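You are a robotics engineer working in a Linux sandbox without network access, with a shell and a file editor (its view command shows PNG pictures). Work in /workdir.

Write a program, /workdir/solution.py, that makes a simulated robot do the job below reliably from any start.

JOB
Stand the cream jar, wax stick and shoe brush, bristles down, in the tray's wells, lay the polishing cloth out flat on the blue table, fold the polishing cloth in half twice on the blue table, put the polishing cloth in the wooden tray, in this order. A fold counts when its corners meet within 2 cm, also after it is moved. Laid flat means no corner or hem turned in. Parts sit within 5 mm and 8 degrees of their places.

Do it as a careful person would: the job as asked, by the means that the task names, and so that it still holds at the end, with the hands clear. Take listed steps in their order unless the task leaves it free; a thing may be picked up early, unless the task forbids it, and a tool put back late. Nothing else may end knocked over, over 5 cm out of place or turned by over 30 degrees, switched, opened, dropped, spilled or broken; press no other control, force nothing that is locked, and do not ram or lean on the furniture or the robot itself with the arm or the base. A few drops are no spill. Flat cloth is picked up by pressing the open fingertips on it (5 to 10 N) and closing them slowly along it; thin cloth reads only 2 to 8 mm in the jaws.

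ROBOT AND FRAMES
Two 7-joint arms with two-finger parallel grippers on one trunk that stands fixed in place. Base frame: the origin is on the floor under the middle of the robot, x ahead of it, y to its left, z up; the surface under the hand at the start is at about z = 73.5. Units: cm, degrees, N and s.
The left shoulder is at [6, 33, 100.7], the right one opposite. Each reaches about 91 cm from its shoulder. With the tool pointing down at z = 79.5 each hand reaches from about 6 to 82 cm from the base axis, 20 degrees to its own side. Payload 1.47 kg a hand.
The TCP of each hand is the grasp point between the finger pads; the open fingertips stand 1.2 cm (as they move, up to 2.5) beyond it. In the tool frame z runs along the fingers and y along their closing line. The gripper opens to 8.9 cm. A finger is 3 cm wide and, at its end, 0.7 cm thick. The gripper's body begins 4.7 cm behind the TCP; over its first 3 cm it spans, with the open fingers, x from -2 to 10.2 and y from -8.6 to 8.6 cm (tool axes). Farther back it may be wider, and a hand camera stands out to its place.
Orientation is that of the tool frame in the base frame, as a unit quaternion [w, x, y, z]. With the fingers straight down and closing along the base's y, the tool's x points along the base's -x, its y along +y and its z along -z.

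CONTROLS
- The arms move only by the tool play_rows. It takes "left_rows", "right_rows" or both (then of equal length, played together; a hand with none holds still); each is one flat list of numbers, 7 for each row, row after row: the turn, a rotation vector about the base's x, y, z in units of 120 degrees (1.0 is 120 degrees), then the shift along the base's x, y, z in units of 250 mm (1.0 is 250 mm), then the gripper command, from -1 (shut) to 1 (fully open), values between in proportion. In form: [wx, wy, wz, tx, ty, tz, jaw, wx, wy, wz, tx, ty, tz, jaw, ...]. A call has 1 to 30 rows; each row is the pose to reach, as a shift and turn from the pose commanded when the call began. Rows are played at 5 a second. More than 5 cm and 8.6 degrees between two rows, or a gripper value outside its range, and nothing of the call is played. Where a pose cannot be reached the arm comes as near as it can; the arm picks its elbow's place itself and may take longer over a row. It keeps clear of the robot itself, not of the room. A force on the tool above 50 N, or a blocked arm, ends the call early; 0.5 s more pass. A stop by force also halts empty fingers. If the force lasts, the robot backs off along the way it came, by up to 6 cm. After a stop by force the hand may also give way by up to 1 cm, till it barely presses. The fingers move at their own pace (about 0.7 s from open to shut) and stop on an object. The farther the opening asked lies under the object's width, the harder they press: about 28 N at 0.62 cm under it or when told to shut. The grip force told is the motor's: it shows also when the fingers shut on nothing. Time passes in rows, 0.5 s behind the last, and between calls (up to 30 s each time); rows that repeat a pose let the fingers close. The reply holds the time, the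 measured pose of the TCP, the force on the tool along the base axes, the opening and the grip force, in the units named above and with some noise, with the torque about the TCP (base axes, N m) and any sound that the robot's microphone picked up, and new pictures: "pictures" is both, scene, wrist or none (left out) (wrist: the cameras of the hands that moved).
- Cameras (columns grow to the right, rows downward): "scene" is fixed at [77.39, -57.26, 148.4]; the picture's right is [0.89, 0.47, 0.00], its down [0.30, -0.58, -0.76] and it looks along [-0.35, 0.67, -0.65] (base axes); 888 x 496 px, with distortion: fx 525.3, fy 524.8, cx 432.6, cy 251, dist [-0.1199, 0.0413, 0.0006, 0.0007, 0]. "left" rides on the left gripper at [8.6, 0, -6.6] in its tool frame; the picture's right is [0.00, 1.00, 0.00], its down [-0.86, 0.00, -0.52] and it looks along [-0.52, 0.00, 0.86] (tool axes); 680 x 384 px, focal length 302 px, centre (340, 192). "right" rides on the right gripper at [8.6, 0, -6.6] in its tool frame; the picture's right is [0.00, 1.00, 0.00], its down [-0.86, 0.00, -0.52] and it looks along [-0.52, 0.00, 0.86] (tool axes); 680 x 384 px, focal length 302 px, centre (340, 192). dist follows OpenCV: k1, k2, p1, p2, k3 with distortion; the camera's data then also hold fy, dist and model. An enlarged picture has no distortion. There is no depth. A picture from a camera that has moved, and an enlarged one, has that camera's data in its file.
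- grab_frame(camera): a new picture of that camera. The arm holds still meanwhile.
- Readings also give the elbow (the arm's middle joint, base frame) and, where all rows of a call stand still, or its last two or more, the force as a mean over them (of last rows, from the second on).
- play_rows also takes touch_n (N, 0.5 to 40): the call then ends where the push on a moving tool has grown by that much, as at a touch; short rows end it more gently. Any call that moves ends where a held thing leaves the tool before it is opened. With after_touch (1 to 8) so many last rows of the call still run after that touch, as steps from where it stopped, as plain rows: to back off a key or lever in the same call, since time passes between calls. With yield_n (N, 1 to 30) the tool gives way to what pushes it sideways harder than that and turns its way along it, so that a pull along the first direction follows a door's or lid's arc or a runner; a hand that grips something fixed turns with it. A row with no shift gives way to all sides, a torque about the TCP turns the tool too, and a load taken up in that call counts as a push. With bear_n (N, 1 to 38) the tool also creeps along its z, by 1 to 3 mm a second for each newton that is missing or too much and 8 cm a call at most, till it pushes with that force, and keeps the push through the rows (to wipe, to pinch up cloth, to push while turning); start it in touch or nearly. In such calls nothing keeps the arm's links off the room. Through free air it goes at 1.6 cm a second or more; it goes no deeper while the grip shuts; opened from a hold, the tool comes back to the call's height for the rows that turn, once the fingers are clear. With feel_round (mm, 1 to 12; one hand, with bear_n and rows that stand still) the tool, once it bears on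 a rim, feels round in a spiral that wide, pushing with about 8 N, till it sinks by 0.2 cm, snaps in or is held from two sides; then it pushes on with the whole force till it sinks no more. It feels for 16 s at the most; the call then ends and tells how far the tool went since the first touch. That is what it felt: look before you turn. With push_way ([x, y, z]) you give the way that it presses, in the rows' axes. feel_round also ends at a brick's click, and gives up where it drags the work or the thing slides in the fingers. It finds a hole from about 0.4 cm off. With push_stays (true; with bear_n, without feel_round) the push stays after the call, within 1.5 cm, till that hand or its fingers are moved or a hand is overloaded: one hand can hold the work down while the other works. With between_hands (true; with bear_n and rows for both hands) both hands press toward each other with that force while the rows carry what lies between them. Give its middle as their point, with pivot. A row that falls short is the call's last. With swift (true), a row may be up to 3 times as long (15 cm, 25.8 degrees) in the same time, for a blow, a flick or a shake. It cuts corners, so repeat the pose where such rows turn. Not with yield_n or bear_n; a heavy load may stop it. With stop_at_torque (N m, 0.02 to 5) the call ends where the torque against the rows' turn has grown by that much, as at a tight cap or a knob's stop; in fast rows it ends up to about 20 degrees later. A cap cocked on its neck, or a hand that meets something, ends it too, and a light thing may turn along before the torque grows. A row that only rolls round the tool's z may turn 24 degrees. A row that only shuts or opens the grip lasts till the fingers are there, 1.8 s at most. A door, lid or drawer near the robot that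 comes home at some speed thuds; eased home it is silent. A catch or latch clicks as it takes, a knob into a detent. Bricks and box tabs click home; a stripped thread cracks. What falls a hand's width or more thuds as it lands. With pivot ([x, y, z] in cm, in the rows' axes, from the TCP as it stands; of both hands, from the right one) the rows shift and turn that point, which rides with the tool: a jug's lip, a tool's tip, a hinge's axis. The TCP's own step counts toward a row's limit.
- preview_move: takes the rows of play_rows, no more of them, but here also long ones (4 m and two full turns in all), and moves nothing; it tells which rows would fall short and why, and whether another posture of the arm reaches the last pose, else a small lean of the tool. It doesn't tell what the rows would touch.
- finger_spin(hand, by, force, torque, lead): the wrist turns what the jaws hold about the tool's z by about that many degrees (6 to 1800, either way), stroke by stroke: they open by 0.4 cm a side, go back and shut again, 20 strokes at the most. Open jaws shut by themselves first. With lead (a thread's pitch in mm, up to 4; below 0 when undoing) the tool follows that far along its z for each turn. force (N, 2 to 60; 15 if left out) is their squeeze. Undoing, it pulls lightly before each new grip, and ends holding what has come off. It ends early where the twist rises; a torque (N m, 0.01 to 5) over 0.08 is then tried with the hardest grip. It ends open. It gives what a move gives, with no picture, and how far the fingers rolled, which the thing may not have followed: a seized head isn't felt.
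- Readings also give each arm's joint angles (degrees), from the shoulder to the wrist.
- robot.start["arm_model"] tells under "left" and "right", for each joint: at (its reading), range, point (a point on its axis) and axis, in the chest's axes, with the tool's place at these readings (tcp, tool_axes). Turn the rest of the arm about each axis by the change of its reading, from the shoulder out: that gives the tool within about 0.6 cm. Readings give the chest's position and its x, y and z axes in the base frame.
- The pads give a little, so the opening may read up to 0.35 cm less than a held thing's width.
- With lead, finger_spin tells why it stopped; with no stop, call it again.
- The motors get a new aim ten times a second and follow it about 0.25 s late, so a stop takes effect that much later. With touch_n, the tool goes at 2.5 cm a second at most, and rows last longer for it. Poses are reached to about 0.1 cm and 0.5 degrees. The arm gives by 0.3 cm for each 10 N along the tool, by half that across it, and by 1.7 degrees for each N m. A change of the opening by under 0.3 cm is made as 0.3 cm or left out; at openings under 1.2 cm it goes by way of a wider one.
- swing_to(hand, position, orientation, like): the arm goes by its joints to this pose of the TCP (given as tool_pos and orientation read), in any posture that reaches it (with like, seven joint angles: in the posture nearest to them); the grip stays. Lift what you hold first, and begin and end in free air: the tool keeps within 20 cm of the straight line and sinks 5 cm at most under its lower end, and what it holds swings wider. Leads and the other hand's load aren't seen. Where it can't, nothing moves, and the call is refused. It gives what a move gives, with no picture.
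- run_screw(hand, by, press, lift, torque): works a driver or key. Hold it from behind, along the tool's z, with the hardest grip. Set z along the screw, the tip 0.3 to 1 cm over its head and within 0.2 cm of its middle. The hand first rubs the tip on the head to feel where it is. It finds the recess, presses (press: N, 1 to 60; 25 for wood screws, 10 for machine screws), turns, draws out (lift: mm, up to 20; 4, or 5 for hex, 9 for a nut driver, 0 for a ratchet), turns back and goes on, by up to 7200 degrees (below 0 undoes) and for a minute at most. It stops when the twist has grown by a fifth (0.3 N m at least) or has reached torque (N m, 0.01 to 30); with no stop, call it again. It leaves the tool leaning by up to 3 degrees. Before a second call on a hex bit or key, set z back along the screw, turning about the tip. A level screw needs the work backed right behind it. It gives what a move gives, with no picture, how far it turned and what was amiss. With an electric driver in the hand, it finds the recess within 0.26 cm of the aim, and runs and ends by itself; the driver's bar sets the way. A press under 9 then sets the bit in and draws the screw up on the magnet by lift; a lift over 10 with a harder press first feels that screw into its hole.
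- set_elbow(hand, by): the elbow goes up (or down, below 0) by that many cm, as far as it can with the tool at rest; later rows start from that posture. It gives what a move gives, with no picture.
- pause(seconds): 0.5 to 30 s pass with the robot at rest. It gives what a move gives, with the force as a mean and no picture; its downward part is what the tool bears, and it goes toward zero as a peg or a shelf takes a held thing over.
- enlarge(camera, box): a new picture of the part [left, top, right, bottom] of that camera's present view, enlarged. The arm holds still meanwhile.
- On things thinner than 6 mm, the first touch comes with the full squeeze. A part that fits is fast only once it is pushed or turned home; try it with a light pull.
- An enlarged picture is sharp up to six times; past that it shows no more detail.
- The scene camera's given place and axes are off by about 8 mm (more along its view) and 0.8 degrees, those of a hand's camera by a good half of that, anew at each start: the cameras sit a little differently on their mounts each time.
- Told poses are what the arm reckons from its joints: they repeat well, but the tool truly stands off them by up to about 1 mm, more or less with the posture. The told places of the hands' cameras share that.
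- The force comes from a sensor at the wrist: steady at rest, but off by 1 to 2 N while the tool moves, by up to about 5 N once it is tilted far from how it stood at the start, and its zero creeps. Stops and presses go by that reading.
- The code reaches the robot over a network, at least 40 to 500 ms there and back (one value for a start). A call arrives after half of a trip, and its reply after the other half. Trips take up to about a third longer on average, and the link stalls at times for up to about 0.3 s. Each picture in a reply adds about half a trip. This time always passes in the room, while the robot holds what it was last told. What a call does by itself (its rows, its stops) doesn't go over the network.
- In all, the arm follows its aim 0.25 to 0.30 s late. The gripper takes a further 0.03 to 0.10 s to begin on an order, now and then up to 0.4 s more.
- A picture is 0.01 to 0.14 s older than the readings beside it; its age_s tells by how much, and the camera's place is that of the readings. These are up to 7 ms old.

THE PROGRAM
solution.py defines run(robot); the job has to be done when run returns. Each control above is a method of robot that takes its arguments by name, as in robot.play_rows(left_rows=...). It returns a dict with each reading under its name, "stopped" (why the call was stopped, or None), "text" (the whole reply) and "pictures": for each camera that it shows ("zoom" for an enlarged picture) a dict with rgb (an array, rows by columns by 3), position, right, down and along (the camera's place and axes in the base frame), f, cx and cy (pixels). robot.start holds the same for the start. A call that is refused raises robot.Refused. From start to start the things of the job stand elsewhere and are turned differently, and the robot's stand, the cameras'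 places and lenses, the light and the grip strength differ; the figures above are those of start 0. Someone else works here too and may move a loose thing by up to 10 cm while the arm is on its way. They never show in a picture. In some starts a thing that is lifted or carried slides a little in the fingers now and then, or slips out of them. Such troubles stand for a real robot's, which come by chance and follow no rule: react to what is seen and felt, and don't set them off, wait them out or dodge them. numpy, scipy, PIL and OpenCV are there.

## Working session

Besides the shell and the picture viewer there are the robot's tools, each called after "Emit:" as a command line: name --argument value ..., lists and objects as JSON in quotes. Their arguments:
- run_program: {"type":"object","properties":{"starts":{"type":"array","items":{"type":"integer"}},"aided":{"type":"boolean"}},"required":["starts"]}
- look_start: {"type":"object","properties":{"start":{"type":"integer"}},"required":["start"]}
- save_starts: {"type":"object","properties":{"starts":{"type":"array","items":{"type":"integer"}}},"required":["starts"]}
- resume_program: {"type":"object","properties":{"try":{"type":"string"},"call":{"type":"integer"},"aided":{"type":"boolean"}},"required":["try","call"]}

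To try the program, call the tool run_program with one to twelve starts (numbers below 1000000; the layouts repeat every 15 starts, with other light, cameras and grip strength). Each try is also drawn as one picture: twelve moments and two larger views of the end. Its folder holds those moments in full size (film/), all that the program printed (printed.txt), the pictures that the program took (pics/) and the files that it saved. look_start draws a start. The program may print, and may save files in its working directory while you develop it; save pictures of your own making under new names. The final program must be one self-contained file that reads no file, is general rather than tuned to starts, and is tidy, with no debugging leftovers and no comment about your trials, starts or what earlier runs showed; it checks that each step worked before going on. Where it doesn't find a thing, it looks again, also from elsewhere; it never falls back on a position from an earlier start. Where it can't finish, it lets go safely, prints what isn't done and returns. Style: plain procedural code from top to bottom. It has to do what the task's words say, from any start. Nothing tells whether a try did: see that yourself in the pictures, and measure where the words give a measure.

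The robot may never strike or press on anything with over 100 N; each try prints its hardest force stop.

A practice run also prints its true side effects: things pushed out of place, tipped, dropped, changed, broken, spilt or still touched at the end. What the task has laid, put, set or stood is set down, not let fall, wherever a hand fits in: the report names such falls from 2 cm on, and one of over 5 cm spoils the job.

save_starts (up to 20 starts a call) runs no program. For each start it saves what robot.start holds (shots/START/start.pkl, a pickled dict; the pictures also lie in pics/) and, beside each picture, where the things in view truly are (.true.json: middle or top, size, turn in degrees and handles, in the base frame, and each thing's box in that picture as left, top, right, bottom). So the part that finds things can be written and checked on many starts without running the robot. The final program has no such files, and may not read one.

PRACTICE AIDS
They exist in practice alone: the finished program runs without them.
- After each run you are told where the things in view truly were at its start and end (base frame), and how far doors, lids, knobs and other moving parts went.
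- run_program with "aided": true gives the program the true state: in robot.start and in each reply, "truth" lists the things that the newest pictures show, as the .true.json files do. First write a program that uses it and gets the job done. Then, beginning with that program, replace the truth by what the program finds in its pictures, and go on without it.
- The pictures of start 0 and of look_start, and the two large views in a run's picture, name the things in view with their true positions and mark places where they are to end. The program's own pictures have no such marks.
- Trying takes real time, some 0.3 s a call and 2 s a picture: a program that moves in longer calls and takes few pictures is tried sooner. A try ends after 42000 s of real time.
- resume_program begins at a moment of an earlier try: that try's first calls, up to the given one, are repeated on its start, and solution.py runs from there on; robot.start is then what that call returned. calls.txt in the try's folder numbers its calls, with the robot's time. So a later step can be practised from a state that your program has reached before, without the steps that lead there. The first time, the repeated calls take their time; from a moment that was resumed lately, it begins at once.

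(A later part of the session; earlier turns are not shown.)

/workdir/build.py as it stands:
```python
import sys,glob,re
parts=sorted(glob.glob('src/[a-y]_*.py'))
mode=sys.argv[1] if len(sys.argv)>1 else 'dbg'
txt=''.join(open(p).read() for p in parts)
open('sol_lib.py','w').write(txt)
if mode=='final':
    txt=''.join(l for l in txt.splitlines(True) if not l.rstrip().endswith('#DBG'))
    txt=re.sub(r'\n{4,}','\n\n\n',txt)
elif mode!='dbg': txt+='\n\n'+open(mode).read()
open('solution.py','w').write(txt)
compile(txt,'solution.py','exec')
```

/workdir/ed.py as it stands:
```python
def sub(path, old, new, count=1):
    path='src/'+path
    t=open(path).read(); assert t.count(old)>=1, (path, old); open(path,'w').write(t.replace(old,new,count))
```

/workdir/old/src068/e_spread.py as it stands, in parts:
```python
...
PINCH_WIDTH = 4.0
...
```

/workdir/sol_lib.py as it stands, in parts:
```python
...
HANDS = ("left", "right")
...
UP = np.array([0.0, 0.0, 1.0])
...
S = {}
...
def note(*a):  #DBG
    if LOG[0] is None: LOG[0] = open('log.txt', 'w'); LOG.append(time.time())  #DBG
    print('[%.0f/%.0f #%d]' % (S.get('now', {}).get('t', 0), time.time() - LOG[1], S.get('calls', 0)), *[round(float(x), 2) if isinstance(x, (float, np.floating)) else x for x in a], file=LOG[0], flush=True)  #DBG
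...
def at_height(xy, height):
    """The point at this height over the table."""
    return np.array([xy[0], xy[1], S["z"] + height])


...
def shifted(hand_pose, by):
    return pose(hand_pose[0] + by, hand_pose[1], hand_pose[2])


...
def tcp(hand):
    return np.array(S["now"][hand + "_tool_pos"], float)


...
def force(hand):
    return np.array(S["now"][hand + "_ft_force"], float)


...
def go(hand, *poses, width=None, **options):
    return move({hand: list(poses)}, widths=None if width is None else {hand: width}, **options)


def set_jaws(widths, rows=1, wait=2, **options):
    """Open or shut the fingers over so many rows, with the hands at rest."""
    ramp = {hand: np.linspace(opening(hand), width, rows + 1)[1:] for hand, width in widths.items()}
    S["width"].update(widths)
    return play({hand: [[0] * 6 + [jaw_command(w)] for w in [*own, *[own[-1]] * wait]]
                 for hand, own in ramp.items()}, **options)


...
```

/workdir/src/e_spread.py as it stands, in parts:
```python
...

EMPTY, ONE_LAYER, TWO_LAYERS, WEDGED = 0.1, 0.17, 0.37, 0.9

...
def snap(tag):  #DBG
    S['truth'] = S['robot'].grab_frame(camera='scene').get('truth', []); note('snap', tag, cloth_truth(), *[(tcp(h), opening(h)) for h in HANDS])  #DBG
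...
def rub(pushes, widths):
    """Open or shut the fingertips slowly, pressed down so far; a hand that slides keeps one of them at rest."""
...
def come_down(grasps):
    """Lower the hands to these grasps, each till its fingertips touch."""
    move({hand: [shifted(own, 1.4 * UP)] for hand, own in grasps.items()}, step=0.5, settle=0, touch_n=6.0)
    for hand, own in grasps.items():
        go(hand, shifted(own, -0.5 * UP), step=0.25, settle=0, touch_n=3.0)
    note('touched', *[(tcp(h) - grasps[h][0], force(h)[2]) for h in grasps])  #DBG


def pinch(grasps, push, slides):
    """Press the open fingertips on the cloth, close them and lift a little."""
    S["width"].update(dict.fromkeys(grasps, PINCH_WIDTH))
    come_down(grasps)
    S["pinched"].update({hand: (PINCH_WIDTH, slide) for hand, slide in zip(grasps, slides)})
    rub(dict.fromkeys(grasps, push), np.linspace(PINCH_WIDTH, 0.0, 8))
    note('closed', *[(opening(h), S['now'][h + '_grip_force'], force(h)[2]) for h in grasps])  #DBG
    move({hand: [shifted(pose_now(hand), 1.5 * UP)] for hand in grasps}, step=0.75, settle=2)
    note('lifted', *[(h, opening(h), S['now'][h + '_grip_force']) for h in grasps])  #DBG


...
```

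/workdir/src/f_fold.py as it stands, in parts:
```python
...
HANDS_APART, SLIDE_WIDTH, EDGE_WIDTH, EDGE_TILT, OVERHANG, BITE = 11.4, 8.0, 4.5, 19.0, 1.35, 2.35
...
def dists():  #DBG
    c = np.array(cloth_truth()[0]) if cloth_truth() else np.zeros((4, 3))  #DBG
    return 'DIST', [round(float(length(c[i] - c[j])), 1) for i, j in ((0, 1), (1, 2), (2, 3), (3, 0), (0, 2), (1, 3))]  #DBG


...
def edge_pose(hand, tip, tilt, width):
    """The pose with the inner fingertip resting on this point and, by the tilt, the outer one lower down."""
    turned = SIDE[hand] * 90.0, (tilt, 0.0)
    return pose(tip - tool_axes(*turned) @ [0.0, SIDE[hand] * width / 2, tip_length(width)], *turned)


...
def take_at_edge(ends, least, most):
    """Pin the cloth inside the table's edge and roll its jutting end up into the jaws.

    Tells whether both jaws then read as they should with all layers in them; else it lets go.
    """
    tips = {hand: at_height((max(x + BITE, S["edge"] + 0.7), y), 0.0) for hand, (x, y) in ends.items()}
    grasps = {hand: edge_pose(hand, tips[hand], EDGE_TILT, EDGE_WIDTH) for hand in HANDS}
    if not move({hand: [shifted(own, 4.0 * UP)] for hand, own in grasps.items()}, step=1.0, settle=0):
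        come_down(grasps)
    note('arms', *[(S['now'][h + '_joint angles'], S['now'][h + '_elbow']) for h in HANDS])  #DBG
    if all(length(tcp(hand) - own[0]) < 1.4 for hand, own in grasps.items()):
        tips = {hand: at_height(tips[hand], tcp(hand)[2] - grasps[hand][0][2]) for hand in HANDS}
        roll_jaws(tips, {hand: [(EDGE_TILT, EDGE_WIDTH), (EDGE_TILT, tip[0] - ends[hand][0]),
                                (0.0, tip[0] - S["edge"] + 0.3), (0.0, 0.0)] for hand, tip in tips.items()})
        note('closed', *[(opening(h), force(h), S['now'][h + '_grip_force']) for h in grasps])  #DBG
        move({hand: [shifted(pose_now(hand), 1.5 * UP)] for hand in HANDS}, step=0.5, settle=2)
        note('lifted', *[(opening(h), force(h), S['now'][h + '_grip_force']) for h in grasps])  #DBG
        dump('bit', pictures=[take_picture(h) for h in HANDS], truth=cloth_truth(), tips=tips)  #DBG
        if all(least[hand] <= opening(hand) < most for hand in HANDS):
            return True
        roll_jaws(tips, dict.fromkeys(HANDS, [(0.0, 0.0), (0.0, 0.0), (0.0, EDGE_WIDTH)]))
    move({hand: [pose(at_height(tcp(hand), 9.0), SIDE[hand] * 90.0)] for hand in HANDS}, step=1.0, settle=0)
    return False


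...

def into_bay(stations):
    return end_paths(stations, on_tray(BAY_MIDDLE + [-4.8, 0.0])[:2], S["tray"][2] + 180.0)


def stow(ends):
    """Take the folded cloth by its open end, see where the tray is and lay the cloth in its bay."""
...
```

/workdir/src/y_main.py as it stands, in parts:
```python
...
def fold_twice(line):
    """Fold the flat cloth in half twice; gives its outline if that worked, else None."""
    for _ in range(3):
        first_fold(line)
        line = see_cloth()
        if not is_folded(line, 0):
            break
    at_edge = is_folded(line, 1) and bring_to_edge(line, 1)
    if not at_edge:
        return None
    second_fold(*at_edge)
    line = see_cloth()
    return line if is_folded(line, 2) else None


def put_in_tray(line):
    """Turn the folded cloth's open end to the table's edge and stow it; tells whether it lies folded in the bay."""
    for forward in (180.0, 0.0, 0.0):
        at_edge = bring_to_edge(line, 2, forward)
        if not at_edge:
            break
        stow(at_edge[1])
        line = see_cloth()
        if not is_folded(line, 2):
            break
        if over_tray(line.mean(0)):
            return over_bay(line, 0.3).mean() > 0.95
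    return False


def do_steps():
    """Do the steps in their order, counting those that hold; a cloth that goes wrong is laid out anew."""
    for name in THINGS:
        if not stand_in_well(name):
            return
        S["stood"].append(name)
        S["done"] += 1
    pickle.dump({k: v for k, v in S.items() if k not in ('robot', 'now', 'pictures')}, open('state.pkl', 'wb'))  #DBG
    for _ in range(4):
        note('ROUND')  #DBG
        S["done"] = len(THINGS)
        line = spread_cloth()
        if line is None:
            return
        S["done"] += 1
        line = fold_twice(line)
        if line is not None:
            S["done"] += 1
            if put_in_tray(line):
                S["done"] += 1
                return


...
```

View /workdir/tmp/a.png

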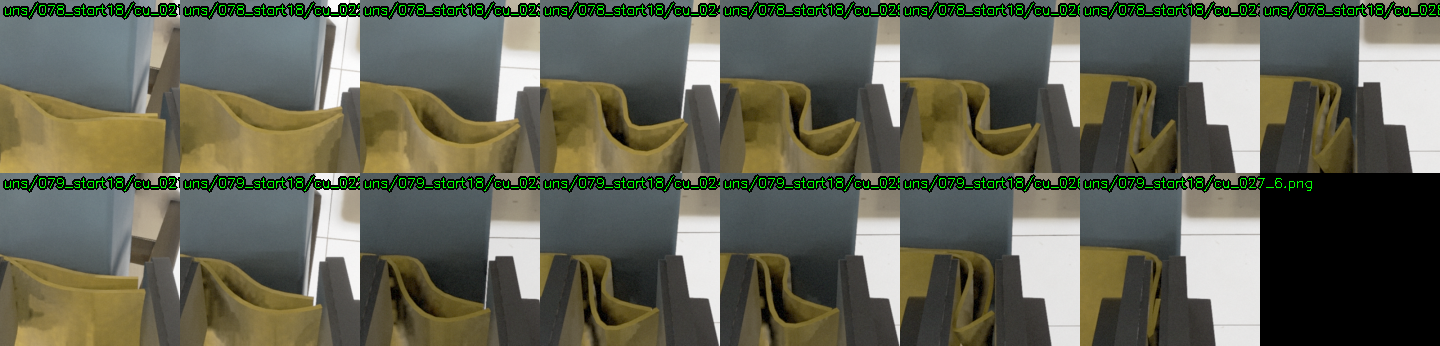

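```bash
cd /workdir && cp -r src old/src079 && python3 - <<'EOF'
from ed import sub
sub('e_spread.py', """    rub(dict.fromkeys(grasps, push), np.linspace(PINCH_WIDTH, 0.0, 8))
""", """    rub(dict.fromkeys(grasps, push), np.linspace(PINCH_WIDTH, NEARLY_SHUT, 7))
    set_jaws(dict.fromkeys(grasps, 0.0), wait=1)
""")
sub('e_spread.py', "EMPTY, ONE_LAYER, TWO_LAYERS, WEDGED = 0.1, 0.17, 0.37, 0.9", "EMPTY, ONE_LAYER, TWO_LAYERS, NEARLY_SHUT, WEDGED = 0.1, 0.17, 0.37, 0.7, 0.9")
sub('f_fold.py', """(0.0, tip[0] - S["edge"] + 0.3), (0.0, 0.0)] for hand, tip in tips.items()})
""", """(0.0, tip[0] - S["edge"] + 0.3), (0.0, NEARLY_SHUT)] for hand, tip in tips.items()})
        set_jaws(dict.fromkeys(HANDS, 0.0), wait=1)
""")
sub('f_fold.py', '''def into_bay(stations):''', '''def corner_thickness(line, end):
    """Feel how thick the jutting cloth is just inside its open corner, against the bare table beside it."""
    side, heights = line[np.abs(line[:, 0] - end[0] - 2.0) < 0.5, 1].max(), []
    for y in (side + 3.0, side):
        press = edge_pose("left", at_height((max(end[0] + 1.6, S["edge"] + 0.2), y), 0.0), EDGE_TILT, EDGE_WIDTH)
        go("left", shifted(press, 3.0 * UP), step=2.0, settle=0)
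        come_down({"left": press})
        h0 = tcp("left")[2] - press[0][2]  #DBG
        set_jaws({"left": EDGE_WIDTH}, wait=8, bear_n=3.0)
        heights.append(tcp("left")[2])
        note('PROBE', h0, tcp("left") - press[0], force("left"), [max(end[0] + 1.6, S["edge"] + 0.2), y]); snap('probe')  #DBG
        go("left", shifted(press, 3.0 * UP), step=1.0, settle=0)
    return heights[1] - heights[0]


def into_bay(stations):''')
sub('y_main.py', """        stow(at_edge[1])
""", """        note('THICK', corner_thickness(at_edge[0], at_edge[1]["left"]))  #DBG
        stow(at_edge[1])
""")
sub('y_main.py', "for _ in range(4):\n        note('ROUND')", "for _ in range(3):\n        note('ROUND')")
sub('y_main.py', """                S["done"] += 1
                return
""", """                S["done"] += 1
                note('DONE', dists()); continue  #DBG
                return
""")
EOF
python3 build.py
```

```text
(no output)
```

Emit:
run_program --starts '[30,31,32,33,34,35,36,37,41,42,43,44]' --aided true

```text
start 30: the program ran to its end; ended at 2335 s after 1192 calls; force stops 0; side effects: none; picture: runs/080_start30/film.png
truly, at the start (base frame, cm): shoe brush middle [71.0, 24.0, 75.2], turned -90.0 degrees; cream jar middle [75.2, 15.1, 75.5], turned -47.0 degrees; wax stick middle [76.1, 22.1, 76.4], turned -179.0 degrees; polishing cloth middle [77.2, -7.7, 75.4], its own corners [[71.5, 2.2, 73.6], [76.1, -6.4, 73.6], [88.1, -13.0, 70.6], [70.2, -8.4, 73.8]], 25% lying open; blue table top [59.0, 0.5, 73.5], turned 0.0 degrees; wooden tray top [48.5, 20.0, 74.1], turned -90.0 degrees; guide plate middle [29.0, 59.5, 75.3], turned -90.0 degrees; top plate middle [37.2, 59.5, 75.8], turned -90.0 degrees; rib rest middle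 [29.0, 59.5, 74.1], turned -90.0 degrees; medium punch middle [33.2, 44.0, 76.5], turned -90.0 degrees; die base middle [46.5, 59.5, 78.6], turned -90.0 degrees; medium punch middle [37.6, 44.0, 76.5], turned -90.0 degrees; large punch middle [42.0, 44.0, 76.5], turned -90.0 degrees; small punch middle [35.4, 40.0, 76.5], turned -90.0 degrees; medium punch middle [46.4, 44.0, 76.5], turned -90.0 degrees; small punch middle [39.8, 40.0, 76.5], turned -90.0 degrees
truly, at the end (base frame, cm): shoe brush middle [62.3, 25.2, 75.8], turned -94.0 degrees; cream jar middle [61.8, 17.2, 76.1], turned -141.0 degrees; wax stick middle [61.5, 12.4, 77.0], turned 88.0 degrees; polishing cloth middle [47.5, -3.1, 73.9], its own corners [[33.2, -10.3, 74.9], [61.5, -10.2, 74.5], [62.7, -9.6, 73.6], [33.3, -10.0, 73.3]], 52% lying open; blue table top [59.0, 0.5, 73.5], turned 0.0 degrees; wooden tray top [48.7, 21.1, 74.1], turned -94.0 degrees; small punch middle [35.4, 40.0, 76.5], turned -90.0 degrees; small punch middle [39.8, 40.0, 76.5], turned -90.0 degrees; medium punch middle [37.6, 44.0, 76.5], turned -90.0 degrees; medium punch middle [33.2, 44.0, 76.5], turned -90.0 degrees; small punch middle [44.2, 40.0, 76.5], turned -90.0 degrees; large punch middle [42.0, 44.0, 76.5], turned -90.0 degrees; medium punch middle [46.4, 44.0, 76.5], turned -90.0 degrees; medium punch middle [48.6, 40.0, 76.5], turned -90.0 degrees; small punch middle [50.8, 44.0, 76.5], turned -90.0 degrees; punch rack middle [42.0, 42.0, 74.6], turned -90.0 degrees
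truly, parts that move: ninth strap end turns from 0 (shut) to 125 (open) degrees: 125 at the start, 125 to 125 on the way, 125 at the end; first strap end turns from 0 (shut) to 125 (open) degrees: 125 at the start, 125 to 125 on the way, 125 at the end; second strap end turns from 0 (shut) to 125 (open) degrees: 125 at the start, 125 to 125 on the way, 125 at the end; eighth strap end turns from 0 (shut) to 125 (open) degrees: 125 at the start, 125 to 125 on the way, 125 at the end; third strap end turns from 0 (shut) to 125 (open) degrees: 125 at the start, 125 to 125 on the way, 125 at the end; fourth strap end turns from 0 (shut) to 125 (open) degrees: 125 at the start, 125 to 125 on the way, 125 at the end; fifth strap end turns from 0 (shut) to 125 (open) degrees: 125 at the start, 125 to 125 on the way, 125 at the end; seventh strap end turns from 0 (shut) to 125 (open) degrees: 125 at the start, 125 to 125 on the way, 125 at the end
t 2335.1
Not done: fold the cloth in half twice
Not done: put the cloth in the tray

start 31: the program ran to its end; ended at 1631 s after 874 calls; force stops 0; side effects: none; picture: runs/080_start31/film.png
truly, at the start (base frame, cm): shoe brush middle [75.9, 37.6, 75.2], turned 32.0 degrees; cream jar middle [76.0, 16.3, 75.5], turned 49.0 degrees; wax stick middle [66.1, -6.2, 76.4], turned -87.0 degrees; polishing cloth middle [73.0, -2.6, 75.9], its own corners [[70.3, 7.6, 73.6], [71.5, -3.2, 73.6], [82.5, -8.7, 75.2], [67.8, -1.5, 73.6]], 18% lying open; blue table top [59.0, 5.5, 73.5], turned 0.0 degrees; wooden tray top [48.5, 25.0, 74.1], turned -90.0 degrees; guide plate middle [29.0, 64.5, 75.3], turned -90.0 degrees; top plate middle [37.2, 64.5, 75.8], turned -90.0 degrees; rib rest middle [29.0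, 64.5, 74.1], turned -90.0 degrees; medium punch middle [33.2, 49.0, 76.5], turned -90.0 degrees; medium punch middle [37.6, 49.0, 76.5], turned -90.0 degrees; large punch middle [42.0, 49.0, 76.5], turned -90.0 degrees; small punch middle [35.4, 45.0, 76.5], turned -90.0 degrees; die base middle [46.5, 64.5, 78.6], turned -90.0 degrees; small punch middle [39.8, 45.0, 76.5], turned -90.0 degrees; medium punch middle [46.4, 49.0, 76.5], turned -90.0 degrees
truly, at the end (base frame, cm): shoe brush middle [61.7, 29.6, 75.8], turned -90.0 degrees; cream jar middle [61.8, 21.8, 76.1], turned -43.0 degrees; wax stick middle [61.8, 17.1, 77.0], turned 165.0 degrees; polishing cloth middle [46.8, -3.7, 73.8], its own corners [[32.6, -9.6, 72.8], [34.1, -9.0, 73.7], [60.9, -11.1, 73.7], [61.6, -10.6, 73.6]], 50% lying open; blue table top [59.0, 5.5, 73.5], turned 0.0 degrees; wooden tray top [48.5, 25.0, 74.1], turned -90.0 degrees; small punch middle [35.4, 45.0, 76.5], turned -90.0 degrees; small punch middle [39.8, 45.0, 76.5], turned -90.0 degrees; medium punch middle [37.6, 49.0, 76.5], turned -90.0 degrees; small punch middle [44.2, 45.0, 76.5], turned -90.0 degrees; medium punch middle [33.2, 49.0, 76.5], turned -90.0 degrees; large punch middle [42.0, 49.0, 76.5], turned -90.0 degrees; medium punch middle [46.4, 49.0, 76.5], turned -90.0 degrees; medium punch middle [48.6, 45.0, 76.5], turned -90.0 degrees; punch rack middle [42.0, 47.0, 74.6], turned -90.0 degrees; small punch middle [50.8, 49.0, 76.5], turned -90.0 degrees
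truly, parts that move: ninth strap end turns from 0 (shut) to 125 (open) degrees: 125 at the start, 125 to 125 on the way, 125 at the end; eighth strap end turns from 0 (shut) to 125 (open) degrees: 125 at the start, 125 to 125 on the way, 125 at the end; seventh strap end turns from 0 (shut) to 125 (open) degrees: 125 at the start, 125 to 125 on the way, 125 at the end; sixth strap end turns from 0 (shut) to 125 (open) degrees: 125 at the start, 125 to 125 on the way, 125 at the end; fifth strap end turns from 0 (shut) to 125 (open) degrees: 125 at the start, 125 to 125 on the way, 125 at the end; first strap end turns from 0 (shut) to 125 (open) degrees: 125 at the start, 125 to 125 on the way, 125 at the end; second strap end turns from 0 (shut) to 125 (open) degrees: 125 at the start, 125 to 125 on the way, 125 at the end; third strap end turns from 0 (shut) to 125 (open) degrees: 125 at the start, 125 to 125 on the way, 125 at the end
t 1630.6
Not done: fold the cloth in half twice
Not done: put the cloth in the tray

start 32: the program ran to its end; ended at 2370 s after 1051 calls; force stops 0; side effects: none; picture: runs/080_start32/film.png
truly, at the start (base frame, cm): shoe brush middle [65.9, 1.7, 75.2], turned 147.0 degrees; cream jar middle [70.6, 29.3, 75.5], turned 35.0 degrees; wax stick middle [69.6, 22.3, 76.4], turned -26.0 degrees; polishing cloth middle [81.1, -12.8, 75.2], its own corners [[78.6, -1.9, 73.6], [81.9, -11.7, 73.6], [87.3, -21.4, 68.1], [73.6, -14.4, 73.6]], 19% lying open; blue table top [59.0, 0.5, 73.5], turned 0.0 degrees; wooden tray top [48.5, 20.0, 74.1], turned -90.0 degrees; top plate middle [37.2, 59.5, 75.8], turned -90.0 degrees; guide plate middle [29.0, 59.5, 75.3], turned -90.0 degrees; medium punch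 middle [33.2, 44.0, 76.5], turned -90.0 degrees; medium punch middle [37.6, 44.0, 76.5], turned -90.0 degrees; die base middle [46.5, 59.5, 78.6], turned -90.0 degrees; large punch middle [42.0, 44.0, 76.5], turned -90.0 degrees; small punch middle [35.4, 40.0, 76.5], turned -90.0 degrees; medium punch middle [46.4, 44.0, 76.5], turned -90.0 degrees; small punch middle [39.8, 40.0, 76.5], turned -90.0 degrees; small punch middle [44.2, 40.0, 76.5], turned -90.0 degrees
truly, at the end (base frame, cm): shoe brush middle [61.7, 24.7, 75.8], turned 90.0 degrees; cream jar middle [61.7, 16.9, 76.1], turned -55.0 degrees; wax stick middle [61.7, 12.1, 77.0], turned -115.0 degrees; polishing cloth middle [47.7, -3.0, 73.8], its own corners [[62.8, -9.2, 73.6], [61.8, -9.8, 74.3], [33.7, -10.1, 74.4], [33.6, -9.9, 73.5]], 51% lying open; blue table top [59.0, 0.5, 73.5], turned 0.0 degrees; wooden tray top [48.5, 20.0, 74.1], turned -90.0 degrees; small punch middle [35.4, 40.0, 76.5], turned -90.0 degrees; small punch middle [39.8, 40.0, 76.5], turned -90.0 degrees; medium punch middle [37.6, 44.0, 76.5], turned -90.0 degrees; medium punch middle [33.2, 44.0, 76.5], turned -90.0 degrees; small punch middle [44.2, 40.0, 76.5], turned -90.0 degrees; large punch middle [42.0, 44.0, 76.5], turned -90.0 degrees; medium punch middle [46.4, 44.0, 76.5], turned -90.0 degrees; medium punch middle [48.6, 40.0, 76.5], turned -90.0 degrees; small punch middle [50.8, 44.0, 76.5], turned -90.0 degrees; punch rack middle [42.0, 42.0, 74.6], turned -90.0 degrees
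truly, parts that move: eighth strap end turns from 0 (shut) to 125 (open) degrees: 125 at the start, 125 to 125 on the way, 125 at the end; fifth strap end turns from 0 (shut) to 125 (open) degrees: 125 at the start, 125 to 125 on the way, 125 at the end; seventh strap end turns from 0 (shut) to 125 (open) degrees: 125 at the start, 125 to 125 on the way, 125 at the end; sixth strap end turns from 0 (shut) to 125 (open) degrees: 125 at the start, 125 to 125 on the way, 125 at the end; ninth strap end turns from 0 (shut) to 125 (open) degrees: 125 at the start, 125 to 125 on the way, 125 at the end; first strap end turns from 0 (shut) to 125 (open) degrees: 125 at the start, 125 to 125 on the way, 125 at the end; second strap end turns from 0 (shut) to 125 (open) degrees: 125 at the start, 125 to 125 on the way, 125 at the end; third strap end turns from 0 (shut) to 125 (open) degrees: 125 at the start, 125 to 125 on the way, 125 at the end
t 2370.2
Not done: fold the cloth in half twice
Not done: put the cloth in the tray

start 33: the program ran to its end; ended at 2240 s after 1108 calls; force stops 0; side effects: none; picture: runs/080_start33/film.png
truly, at the start (base frame, cm): shoe brush middle [75.7, -3.3, 75.2], turned -40.0 degrees; cream jar middle [71.9, -20.2, 75.5], turned 167.0 degrees; wax stick middle [52.4, -11.0, 76.4], turned 103.0 degrees; polishing cloth middle [67.2, -18.1, 75.4], its own corners [[65.7, -7.0, 73.6], [68.6, -16.3, 73.6], [76.6, -29.5, 74.0], [58.5, -17.2, 73.7]], 29% lying open; blue table top [59.0, -9.5, 73.5], turned 0.0 degrees; wooden tray top [48.5, 10.0, 74.1], turned -90.0 degrees; wooden tray middle [52.0, 10.0, 74.8], turned -90.0 degrees; ninth strap end middle [58.6, -48.8, 82.3], turned to 125.0 degrees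 (shut 0.0, open 125.0); small punch middle [44.2, 30.0, 76.5], turned -90.0 degrees; medium punch middle [48.6, 30.0, 76.5], turned -90.0 degrees; small punch middle [39.8, 30.0, 76.5], turned -90.0 degrees; first strap end middle [62.2, -48.3, 82.2], turned to 125.0 degrees (shut 0.0, open 125.0); second strap end middle [64.5, -48.3, 82.2], turned to 125.0 degrees (shut 0.0, open 125.0); medium punch middle [46.4, 34.0, 76.5], turned -90.0 degrees; small punch middle [50.8, 34.0, 76.5], turned -90.0 degrees; large punch middle [42.0, 34.0, 76.5], turned -90.0 degrees
truly, at the end (base frame, cm): shoe brush middle [61.6, 15.2, 75.8], turned -89.0 degrees; cream jar middle [61.6, 7.5, 76.1], turned 137.0 degrees; wax stick middle [61.7, 2.7, 77.0], turned 16.0 degrees; polishing cloth middle [46.4, -22.8, 75.5], its own corners [[50.5, -18.8, 73.6], [44.8, -24.4, 73.6], [42.2, -23.2, 73.6], [48.8, -20.3, 73.6]], 20% lying open; blue table top [59.0, -9.5, 73.5], turned 0.0 degrees; wooden tray top [48.3, 10.3, 74.1], turned -89.0 degrees; medium punch middle [37.6, 34.0, 76.5], turned -90.0 degrees; medium punch middle [33.2, 34.0, 76.5], turned -90.0 degrees; large punch middle [42.0, 34.0, 76.5], turned -90.0 degrees; small punch middle [35.4, 30.0, 76.5], turned -90.0 degrees; small punch middle [39.8, 30.0, 76.5], turned -90.0 degrees; medium punch middle [46.4, 34.0, 76.5], turned -90.0 degrees; top plate middle [37.2, 49.5, 75.8], turned -90.0 degrees; small punch middle [44.2, 30.0, 76.5], turned -90.0 degrees; guide plate middle [29.0, 49.5, 75.3], turned -90.0 degrees; small punch middle [50.8, 34.0, 76.5], turned -90.0 degrees
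truly, parts that move: ninth strap end turns from 0 (shut) to 125 (open) degrees: 125 at the start, 125 to 125 on the way, 125 at the end; first strap end turns from 0 (shut) to 125 (open) degrees: 125 at the start, 125 to 125 on the way, 125 at the end; second strap end turns from 0 (shut) to 125 (open) degrees: 125 at the start, 125 to 125 on the way, 125 at the end; third strap end turns from 0 (shut) to 125 (open) degrees: 125 at the start, 125 to 125 on the way, 125 at the end; fourth strap end turns from 0 (shut) to 125 (open) degrees: 125 at the start, 125 to 125 on the way, 125 at the end; eighth strap end turns from 0 (shut) to 125 (open) degrees: 125 at the start, 125 to 125 on the way, 125 at the end; seventh strap end turns from 0 (shut) to 125 (open) degrees: 125 at the start, 125 to 125 on the way, 125 at the end; sixth strap end turns from 0 (shut) to 125 (open) degrees: 125 at the start, 125 to 125 on the way, 125 at the end
t 2239.8
Not done: fold the cloth in half twice
Not done: put the cloth in the tray

start 34: the program ran to its end; ended at 1829 s after 899 calls; force stops 0; side effects: none; picture: runs/080_start34/film.png
truly, at the start (base frame, cm): shoe brush middle [74.9, 19.0, 75.2], turned 50.0 degrees; cream jar middle [66.7, 6.1, 75.5], turned 164.0 degrees; wax stick middle [69.4, 30.2, 76.4], turned -64.0 degrees; polishing cloth middle [76.6, -6.1, 75.2], its own corners [[73.5, 3.8, 73.6], [76.9, -4.7, 73.6], [86.9, -15.0, 73.4], [70.6, -2.5, 73.8]], 20% lying open; blue table top [59.0, 5.5, 73.5], turned 0.0 degrees; wooden tray top [48.5, 25.0, 74.1], turned -90.0 degrees; medium punch middle [48.6, 45.0, 76.5], turned -90.0 degrees; small punch middle [50.8, 49.0, 76.5], turned -90.0 degrees; small punch middle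 [44.2, 45.0, 76.5], turned -90.0 degrees; medium punch middle [46.4, 49.0, 76.5], turned -90.0 degrees; wooden tray middle [52.0, 25.0, 74.8], turned -90.0 degrees; small punch middle [39.8, 45.0, 76.5], turned -90.0 degrees; large punch middle [42.0, 49.0, 76.5], turned -90.0 degrees; punch rack middle [42.0, 47.0, 74.6], turned -90.0 degrees; small punch middle [35.4, 45.0, 76.5], turned -90.0 degrees; medium punch middle [37.6, 49.0, 76.5], turned -90.0 degrees
truly, at the end (base frame, cm): shoe brush middle [61.8, 29.7, 75.8], turned 90.0 degrees; cream jar middle [61.7, 21.9, 76.1], turned 75.0 degrees; wax stick middle [61.7, 17.1, 77.0], turned -154.0 degrees; polishing cloth middle [52.8, -6.3, 73.7], its own corners [[66.8, -21.7, 73.7], [37.8, -19.3, 73.6], [39.1, 6.5, 74.5], [68.4, 7.5, 74.2]], 96% lying open; blue table top [59.0, 5.5, 73.5], turned 0.0 degrees; wooden tray top [48.5, 25.0, 74.1], turned -90.0 degrees; small punch middle [35.4, 45.0, 76.5], turned -90.0 degrees; small punch middle [39.8, 45.0, 76.5], turned -90.0 degrees; medium punch middle [37.6, 49.0, 76.5], turned -90.0 degrees; small punch middle [44.2, 45.0, 76.5], turned -90.0 degrees; medium punch middle [33.2, 49.0, 76.5], turned -90.0 degrees; large punch middle [42.0, 49.0, 76.5], turned -90.0 degrees; medium punch middle [46.4, 49.0, 76.5], turned -90.0 degrees; medium punch middle [48.6, 45.0, 76.5], turned -90.0 degrees; punch rack middle [42.0, 47.0, 74.6], turned -90.0 degrees; small punch middle [50.8, 49.0, 76.5], turned -90.0 degrees
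truly, parts that move: ninth strap end turns from 0 (shut) to 125 (open) degrees: 125 at the start, 125 to 125 on the way, 125 at the end; first strap end turns from 0 (shut) to 125 (open) degrees: 125 at the start, 125 to 125 on the way, 125 at the end; eighth strap end turns from 0 (shut) to 125 (open) degrees: 125 at the start, 125 to 125 on the way, 125 at the end; second strap end turns from 0 (shut) to 125 (open) degrees: 125 at the start, 125 to 125 on the way, 125 at the end; third strap end turns from 0 (shut) to 125 (open) degrees: 125 at the start, 125 to 125 on the way, 125 at the end; seventh strap end turns from 0 (shut) to 125 (open) degrees: 125 at the start, 125 to 125 on the way, 125 at the end; sixth strap end turns from 0 (shut) to 125 (open) degrees: 125 at the start, 125 to 125 on the way, 125 at the end; fourth strap end turns from 0 (shut) to 125 (open) degrees: 125 at the start, 125 to 125 on the way, 125 at the end
t 1828.6
Not done: lay the cloth out flat
Not done: fold the cloth in half twice
Not done: put the cloth in the tray

start 35: the program ran to its end; ended at 2820 s after 1357 calls; force stops 0; side effects: none; picture: runs/080_start35/film.png
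truly, at the start (base frame, cm): shoe brush middle [73.2, 22.4, 75.2], turned 158.0 degrees; cream jar middle [67.4, 2.7, 75.5], turned -8.0 degrees; wax stick middle [73.4, 12.5, 76.4], turned -149.0 degrees; polishing cloth middle [78.1, -8.3, 75.5], its own corners [[72.6, 1.1, 73.6], [76.4, -8.7, 73.6], [87.0, -17.2, 69.8], [72.0, -7.4, 73.6]], 24% lying open; blue table top [59.0, 0.5, 73.5], turned 0.0 degrees; wooden tray top [48.5, 20.0, 74.1], turned -90.0 degrees; medium punch middle [48.6, 40.0, 76.5], turned -90.0 degrees; small punch middle [44.2, 40.0, 76.5], turned -90.0 degrees; small punch middle [50.8, 44.0, 76.5], turned -90.0 degrees; medium punch middle [46.4, 44.0, 76.5], turned -90.0 degrees; wooden tray middle [52.0, 20.0, 74.8], turned -90.0 degrees; large punch middle [42.0, 44.0, 76.5], turned -90.0 degrees; punch rack middle [42.0, 42.0, 74.6], turned -90.0 degrees; small punch middle [35.4, 40.0, 76.5], turned -90.0 degrees; cutting pad middle [56.5, 59.5, 73.9], turned -90.0 degrees; leaflet middle [73.9, 59.5, 86.8], turned -90.0 degrees
truly, at the end (base frame, cm): shoe brush middle [62.4, 24.9, 75.8], turned 84.0 degrees; cream jar middle [61.6, 17.4, 76.1], turned -108.0 degrees; wax stick middle [61.1, 12.6, 77.0], turned 116.0 degrees; polishing cloth middle [49.3, 21.7, 74.7], its own corners [[42.9, 28.9, 74.3], [43.6, 29.7, 74.8], [43.3, 29.7, 74.7], [42.8, 29.1, 74.7]], 26% lying open; blue table top [59.0, 0.5, 73.5], turned 0.0 degrees; wooden tray top [48.8, 21.8, 74.1], turned -96.0 degrees; small punch middle [35.4, 40.0, 76.5], turned -90.0 degrees; small punch middle [39.8, 40.0, 76.5], turned -90.0 degrees; medium punch middle [37.6, 44.0, 76.5], turned -90.0 degrees; medium punch middle [33.2, 44.0, 76.5], turned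 -90.0 degrees; small punch middle [44.2, 40.0, 76.5], turned -90.0 degrees; large punch middle [42.0, 44.0, 76.5], turned -90.0 degrees; medium punch middle [46.4, 44.0, 76.5], turned -90.0 degrees; medium punch middle [48.6, 40.0, 76.5], turned -90.0 degrees; small punch middle [50.8, 44.0, 76.5], turned -90.0 degrees; punch rack middle [42.0, 42.0, 74.6], turned -90.0 degrees
truly, parts that move: ninth strap end turns from 0 (shut) to 125 (open) degrees: 125 at the start, 125 to 125 on the way, 125 at the end; first strap end turns from 0 (shut) to 125 (open) degrees: 125 at the start, 125 to 125 on the way, 125 at the end; second strap end turns from 0 (shut) to 125 (open) degrees: 125 at the start, 125 to 125 on the way, 125 at the end; eighth strap end turns from 0 (shut) to 125 (open) degrees: 125 at the start, 125 to 125 on the way, 125 at the end; third strap end turns from 0 (shut) to 125 (open) degrees: 125 at the start, 125 to 125 on the way, 125 at the end; fourth strap end turns from 0 (shut) to 125 (open) degrees: 125 at the start, 125 to 125 on the way, 125 at the end; fifth strap end turns from 0 (shut) to 125 (open) degrees: 125 at the start, 125 to 125 on the way, 125 at the end; seventh strap end turns from 0 (shut) to 125 (open) degrees: 125 at the start, 125 to 125 on the way, 125 at the end
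t 2820.2

start 36: the program ran to its end; ended at 209 s after 107 calls; force stops 0; side effects: none; picture: runs/080_start36/film.png
truly, at the start (base frame, cm): shoe brush middle [70.6, 18.2, 75.2], turned 96.0 degrees; cream jar middle [77.8, 26.6, 75.5], turned 10.0 degrees; wax stick middle [66.6, -8.1, 76.5], turned -152.0 degrees; polishing cloth middle [70.0, -10.6, 75.5], its own corners [[71.4, 2.1, 73.6], [71.2, -10.1, 73.6], [77.7, -22.3, 73.6], [61.8, -7.9, 73.6]], 32% lying open; blue table top [59.0, 0.5, 73.5], turned 0.0 degrees; wooden tray top [48.5, 20.0, 74.1], turned -90.0 degrees; top plate middle [37.2, 59.5, 75.8], turned -90.0 degrees; guide plate middle [29.0, 59.5, 75.3], turned -90.0 degrees; medium punch middle [33.2, 44.0, 76.5], turned -90.0 degrees; medium punch middle [37.6, 44.0, 76.5], turned -90.0 degrees; die base middle [46.5, 59.5, 78.6], turned -90.0 degrees; large punch middle [42.0, 44.0, 76.5], turned -90.0 degrees; eighth strap end middle [58.6, -45.2, 82.3], turned to 125.0 degrees (shut 0.0, open 125.0); small punch middle [35.4, 40.0, 76.5], turned -90.0 degrees; medium punch middle [46.4, 44.0, 76.5], turned -90.0 degrees; small punch middle [39.8, 40.0, 76.5], turned -90.0 degrees
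truly, at the end (base frame, cm): shoe brush middle [70.6, 18.2, 75.2], turned 96.0 degrees; cream jar middle [61.7, 16.9, 76.1], turned -19.0 degrees; wax stick middle [59.7, -0.1, 74.7], turned -167.0 degrees; polishing cloth middle [65.5, 0.5, 74.9], its own corners [[68.1, 9.0, 73.6], [70.4, -1.7, 73.6], [56.9, -12.5, 73.6], [59.1, -4.3, 73.9]], 30% lying open; blue table top [59.0, 0.5, 73.5], turned 0.0 degrees; wooden tray top [48.5, 20.0, 74.1], turned -90.0 degrees; small punch middle [35.4, 40.0, 76.5], turned -90.0 degrees; small punch middle [39.8, 40.0, 76.5], turned -90.0 degrees; medium punch middle [37.6, 44.0, 76.5], turned -90.0 degrees; medium punch middle [33.2, 44.0, 76.5], turned -90.0 degrees; small punch middle [44.2, 40.0, 76.5], turned -90.0 degrees; large punch middle [42.0, 44.0, 76.5], turned -90.0 degrees; medium punch middle [46.4, 44.0, 76.5], turned -90.0 degrees; medium punch middle [48.6, 40.0, 76.5], turned -90.0 degrees; small punch middle [50.8, 44.0, 76.5], turned -90.0 degrees; punch rack middle [42.0, 42.0, 74.6], turned -90.0 degrees
truly, parts that move: eighth strap end turns from 0 (shut) to 125 (open) degrees: 125 at the start, 125 to 125 on the way, 125 at the end; ninth strap end turns from 0 (shut) to 125 (open) degrees: 125 at the start, 125 to 125 on the way, 125 at the end; first strap end turns from 0 (shut) to 125 (open) degrees: 125 at the start, 125 to 125 on the way, 125 at the end; second strap end turns from 0 (shut) to 125 (open) degrees: 125 at the start, 125 to 125 on the way, 125 at the end; third strap end turns from 0 (shut) to 125 (open) degrees: 125 at the start, 125 to 125 on the way, 125 at the end; fourth strap end turns from 0 (shut) to 125 (open) degrees: 125 at the start, 125 to 125 on the way,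 125 at the end; fifth strap end turns from 0 (shut) to 125 (open) degrees: 125 at the start, 125 to 125 on the way, 125 at the end; seventh strap end turns from 0 (shut) to 125 (open) degrees: 125 at the start, 125 to 125 on the way, 125 at the end
t 209.2
Not done: stand the wax stick in its well
Not done: stand the shoe brush in its well
Not done: lay the cloth out flat
Not done: fold the cloth in half twice
Not done: put the cloth in the tray

start 37: the program ran to its end; ended at 1910 s after 982 calls; force stops 0; side effects: none; picture: runs/080_start37/film.png
truly, at the start (base frame, cm): shoe brush middle [73.6, 15.7, 75.2], turned 111.0 degrees; cream jar middle [70.8, 6.2, 75.5], turned 71.0 degrees; wax stick middle [68.9, 25.0, 76.4], turned 7.0 degrees; polishing cloth middle [68.4, -8.8, 75.2], its own corners [[69.4, 3.1, 74.0], [70.0, -6.5, 73.6], [77.3, -18.2, 74.8], [60.7, -5.8, 73.6]], 27% lying open; blue table top [59.0, 0.5, 73.5], turned 0.0 degrees; wooden tray top [48.5, 20.0, 74.1], turned -90.0 degrees; top plate middle [37.2, 59.5, 75.8], turned -90.0 degrees; guide plate middle [29.0, 59.5, 75.3], turned -90.0 degrees; medium punch middle [33.2, 44.0, 76.5], turned -90.0 degrees; medium punch middle [37.6, 44.0, 76.5], turned -90.0 degrees; die base middle [46.5, 59.5, 78.6], turned -90.0 degrees; large punch middle [42.0, 44.0, 76.5], turned -90.0 degrees; small punch middle [35.4, 40.0, 76.5], turned -90.0 degrees; medium punch middle [46.4, 44.0, 76.5], turned -90.0 degrees; small punch middle [39.8, 40.0, 76.5], turned -90.0 degrees; small punch middle [44.2, 40.0, 76.5], turned -90.0 degrees
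truly, at the end (base frame, cm): shoe brush middle [61.8, 24.6, 75.8], turned 90.0 degrees; cream jar middle [61.7, 17.0, 76.1], turned -19.0 degrees; wax stick middle [61.8, 12.1, 77.0], turned -83.0 degrees; polishing cloth middle [47.4, -3.4, 73.8], its own corners [[62.3, -10.2, 73.6], [62.0, -10.3, 74.1], [32.8, -10.5, 74.2], [33.1, -10.5, 74.1]], 51% lying open; blue table top [59.0, 0.5, 73.5], turned 0.0 degrees; wooden tray top [48.5, 20.0, 74.1], turned -90.0 degrees; small punch middle [35.4, 40.0, 76.5], turned -90.0 degrees; small punch middle [39.8, 40.0, 76.5], turned -90.0 degrees; medium punch middle [37.6, 44.0, 76.5], turned -90.0 degrees; medium punch middle [33.2, 44.0, 76.5], turned -90.0 degrees; small punch middle [44.2, 40.0, 76.5], turned -90.0 degrees; large punch middle [42.0, 44.0, 76.5], turned -90.0 degrees; medium punch middle [46.4, 44.0, 76.5], turned -90.0 degrees; medium punch middle [48.6, 40.0, 76.5], turned -90.0 degrees; small punch middle [50.8, 44.0, 76.5], turned -90.0 degrees; punch rack middle [42.0, 42.0, 74.6], turned -90.0 degrees
truly, parts that move: eighth strap end turns from 0 (shut) to 125 (open) degrees: 125 at the start, 125 to 125 on the way, 125 at the end; fifth strap end turns from 0 (shut) to 125 (open) degrees: 125 at the start, 125 to 125 on the way, 125 at the end; seventh strap end turns from 0 (shut) to 125 (open) degrees: 125 at the start, 125 to 125 on the way, 125 at the end; sixth strap end turns from 0 (shut) to 125 (open) degrees: 125 at the start, 125 to 125 on the way, 125 at the end; ninth strap end turns from 0 (shut) to 125 (open) degrees: 125 at the start, 125 to 125 on the way, 125 at the end; first strap end turns from 0 (shut) to 125 (open) degrees: 125 at the start, 125 to 125 on the way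, 125 at the end; second strap end turns from 0 (shut) to 125 (open) degrees: 125 at the start, 125 to 125 on the way, 125 at the end; third strap end turns from 0 (shut) to 125 (open) degrees: 125 at the start, 125 to 125 on the way, 125 at the end
t 1910.0
Not done: fold the cloth in half twice
Not done: put the cloth in the tray

start 41: the program ran to its end; ended at 1941 s after 877 calls; force stops 0; side effects: none; picture: runs/080_start41/film.png
truly, at the start (base frame, cm): shoe brush middle [69.7, 4.5, 75.2], turned 22.0 degrees; cream jar middle [57.3, 3.3, 75.5], turned -127.0 degrees; wax stick middle [68.9, 26.7, 76.4], turned -94.0 degrees; polishing cloth middle [71.6, -14.1, 75.2], its own corners [[70.9, -4.1, 73.6], [72.5, -13.3, 73.6], [79.3, -21.3, 73.7], [63.4, -12.8, 73.9]], 20% lying open; blue table top [59.0, 0.5, 73.5], turned 0.0 degrees; wooden tray top [48.5, 20.0, 74.1], turned -90.0 degrees; top plate middle [37.2, 59.5, 75.8], turned -90.0 degrees; guide plate middle [29.0, 59.5, 75.3], turned -90.0 degrees; medium punch middle [33.2, 44.0, 76.5], turned -90.0 degrees; medium punch middle [37.6, 44.0, 76.5], turned -90.0 degrees; die base middle [46.5, 59.5, 78.6], turned -90.0 degrees; large punch middle [42.0, 44.0, 76.5], turned -90.0 degrees; small punch middle [35.4, 40.0, 76.5], turned -90.0 degrees; medium punch middle [46.4, 44.0, 76.5], turned -90.0 degrees; small punch middle [39.8, 40.0, 76.5], turned -90.0 degrees; small punch middle [44.2, 40.0, 76.5], turned -90.0 degrees
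truly, at the end (base frame, cm): shoe brush middle [61.8, 24.8, 75.8], turned 90.0 degrees; cream jar middle [61.7, 16.9, 76.1], turned 143.0 degrees; wax stick middle [61.7, 12.1, 77.0], turned 176.0 degrees; polishing cloth middle [55.5, -11.5, 73.7], its own corners [[69.7, 3.2, 73.6], [41.6, 0.9, 74.2], [42.3, -27.2, 73.6], [70.0, -24.6, 75.1]], 97% lying open; blue table top [59.0, 0.5, 73.5], turned 0.0 degrees; wooden tray top [48.5, 20.0, 74.1], turned -90.0 degrees; small punch middle [35.4, 40.0, 76.5], turned -90.0 degrees; small punch middle [39.8, 40.0, 76.5], turned -90.0 degrees; medium punch middle [37.6, 44.0, 76.5], turned -90.0 degrees; medium punch middle [33.2, 44.0, 76.5], turned -90.0 degrees; small punch middle [44.2, 40.0, 76.5], turned -90.0 degrees; large punch middle [42.0, 44.0, 76.5], turned -90.0 degrees; medium punch middle [46.4, 44.0, 76.5], turned -90.0 degrees; medium punch middle [48.6, 40.0, 76.5], turned -90.0 degrees; punch rack middle [42.0, 42.0, 74.6], turned -90.0 degrees; small punch middle [50.8, 44.0, 76.5], turned -90.0 degrees
truly, parts that move: ninth strap end turns from 0 (shut) to 125 (open) degrees: 125 at the start, 125 to 125 on the way, 125 at the end; first strap end turns from 0 (shut) to 125 (open) degrees: 125 at the start, 125 to 125 on the way, 125 at the end; second strap end turns from 0 (shut) to 125 (open) degrees: 125 at the start, 125 to 125 on the way, 125 at the end; eighth strap end turns from 0 (shut) to 125 (open) degrees: 125 at the start, 125 to 125 on the way, 125 at the end; third strap end turns from 0 (shut) to 125 (open) degrees: 125 at the start, 125 to 125 on the way, 125 at the end; seventh strap end turns from 0 (shut) to 125 (open) degrees: 125 at the start, 125 to 125 on the way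, 125 at the end; sixth strap end turns from 0 (shut) to 125 (open) degrees: 125 at the start, 125 to 125 on the way, 125 at the end; fourth strap end turns from 0 (shut) to 125 (open) degrees: 125 at the start, 125 to 125 on the way, 125 at the end
t 1941.2
Not done: lay the cloth out flat
Not done: fold the cloth in half twice
Not done: put the cloth in the tray

start 42: the program ran to its end; ended at 1961 s after 1010 calls; force stops 0; side effects: none; picture: runs/080_start42/film.png
truly, at the start (base frame, cm): shoe brush middle [76.9, -9.8, 75.2], turned -32.0 degrees; cream jar middle [72.2, 18.8, 75.5], turned -43.0 degrees; wax stick middle [74.6, 28.5, 76.4], turned -138.0 degrees; polishing cloth middle [67.2, -11.2, 75.8], its own corners [[68.8, 0.6, 74.0], [66.4, -11.3, 73.6], [74.5, -16.0, 73.6], [65.5, -5.5, 77.9]], 18% lying open; blue table top [59.0, 0.5, 73.5], turned 0.0 degrees; wooden tray top [48.5, 20.0, 74.1], turned -90.0 degrees; top plate middle [37.2, 59.5, 75.8], turned -90.0 degrees; guide plate middle [29.0, 59.5, 75.3], turned -90.0 degrees; medium punch middle [33.2, 44.0, 76.5], turned -90.0 degrees; medium punch middle [37.6, 44.0, 76.5], turned -90.0 degrees; die base middle [46.5, 59.5, 78.6], turned -90.0 degrees; large punch middle [42.0, 44.0, 76.5], turned -90.0 degrees; small punch middle [35.4, 40.0, 76.5], turned -90.0 degrees; medium punch middle [46.4, 44.0, 76.5], turned -90.0 degrees; small punch middle [39.8, 40.0, 76.5], turned -90.0 degrees; ninth strap end middle [58.6, -38.8, 82.3], turned to 125.0 degrees (shut 0.0, open 125.0)
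truly, at the end (base frame, cm): shoe brush middle [61.9, 24.7, 75.8], turned 89.0 degrees; cream jar middle [61.8, 16.9, 76.1], turned -133.0 degrees; wax stick middle [61.8, 12.1, 77.0], turned -137.0 degrees; polishing cloth middle [40.9, -3.2, 74.0], its own corners [[33.7, 4.5, 74.5], [33.4, 3.8, 74.0], [33.5, 3.3, 73.6], [45.5, -7.0, 74.6]], 27% lying open; blue table top [59.0, 0.5, 73.5], turned 0.0 degrees; wooden tray top [48.5, 20.0, 74.1], turned -90.0 degrees; small punch middle [35.4, 40.0, 76.5], turned -90.0 degrees; small punch middle [39.8, 40.0, 76.5], turned -90.0 degrees; medium punch middle [37.6, 44.0, 76.5], turned -90.0 degrees; medium punch middle [33.2, 44.0, 76.5], turned -90.0 degrees; small punch middle [44.2, 40.0, 76.5], turned -90.0 degrees; large punch middle [42.0, 44.0, 76.5], turned -90.0 degrees; medium punch middle [46.4, 44.0, 76.5], turned -90.0 degrees; medium punch middle [48.6, 40.0, 76.5], turned -90.0 degrees; small punch middle [50.8, 44.0, 76.5], turned -90.0 degrees; punch rack middle [42.0, 42.0, 74.6], turned -90.0 degrees
truly, parts that move: ninth strap end turns from 0 (shut) to 125 (open) degrees: 125 at the start, 125 to 125 on the way, 125 at the end; first strap end turns from 0 (shut) to 125 (open) degrees: 125 at the start, 125 to 125 on the way, 125 at the end; second strap end turns from 0 (shut) to 125 (open) degrees: 125 at the start, 125 to 125 on the way, 125 at the end; eighth strap end turns from 0 (shut) to 125 (open) degrees: 125 at the start, 125 to 125 on the way, 125 at the end; third strap end turns from 0 (shut) to 125 (open) degrees: 125 at the start, 125 to 125 on the way, 125 at the end; fourth strap end turns from 0 (shut) to 125 (open) degrees: 125 at the start, 125 to 125 on the way, 125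 at the end; fifth strap end turns from 0 (shut) to 125 (open) degrees: 125 at the start, 125 to 125 on the way, 125 at the end; seventh strap end turns from 0 (shut) to 125 (open) degrees: 125 at the start, 125 to 125 on the way, 125 at the end
t 1960.8
Not done: put the cloth in the tray

start 43: the program ran to its end; ended at 2009 s after 973 calls; force stops 0; side effects: none; picture: runs/080_start43/film.png
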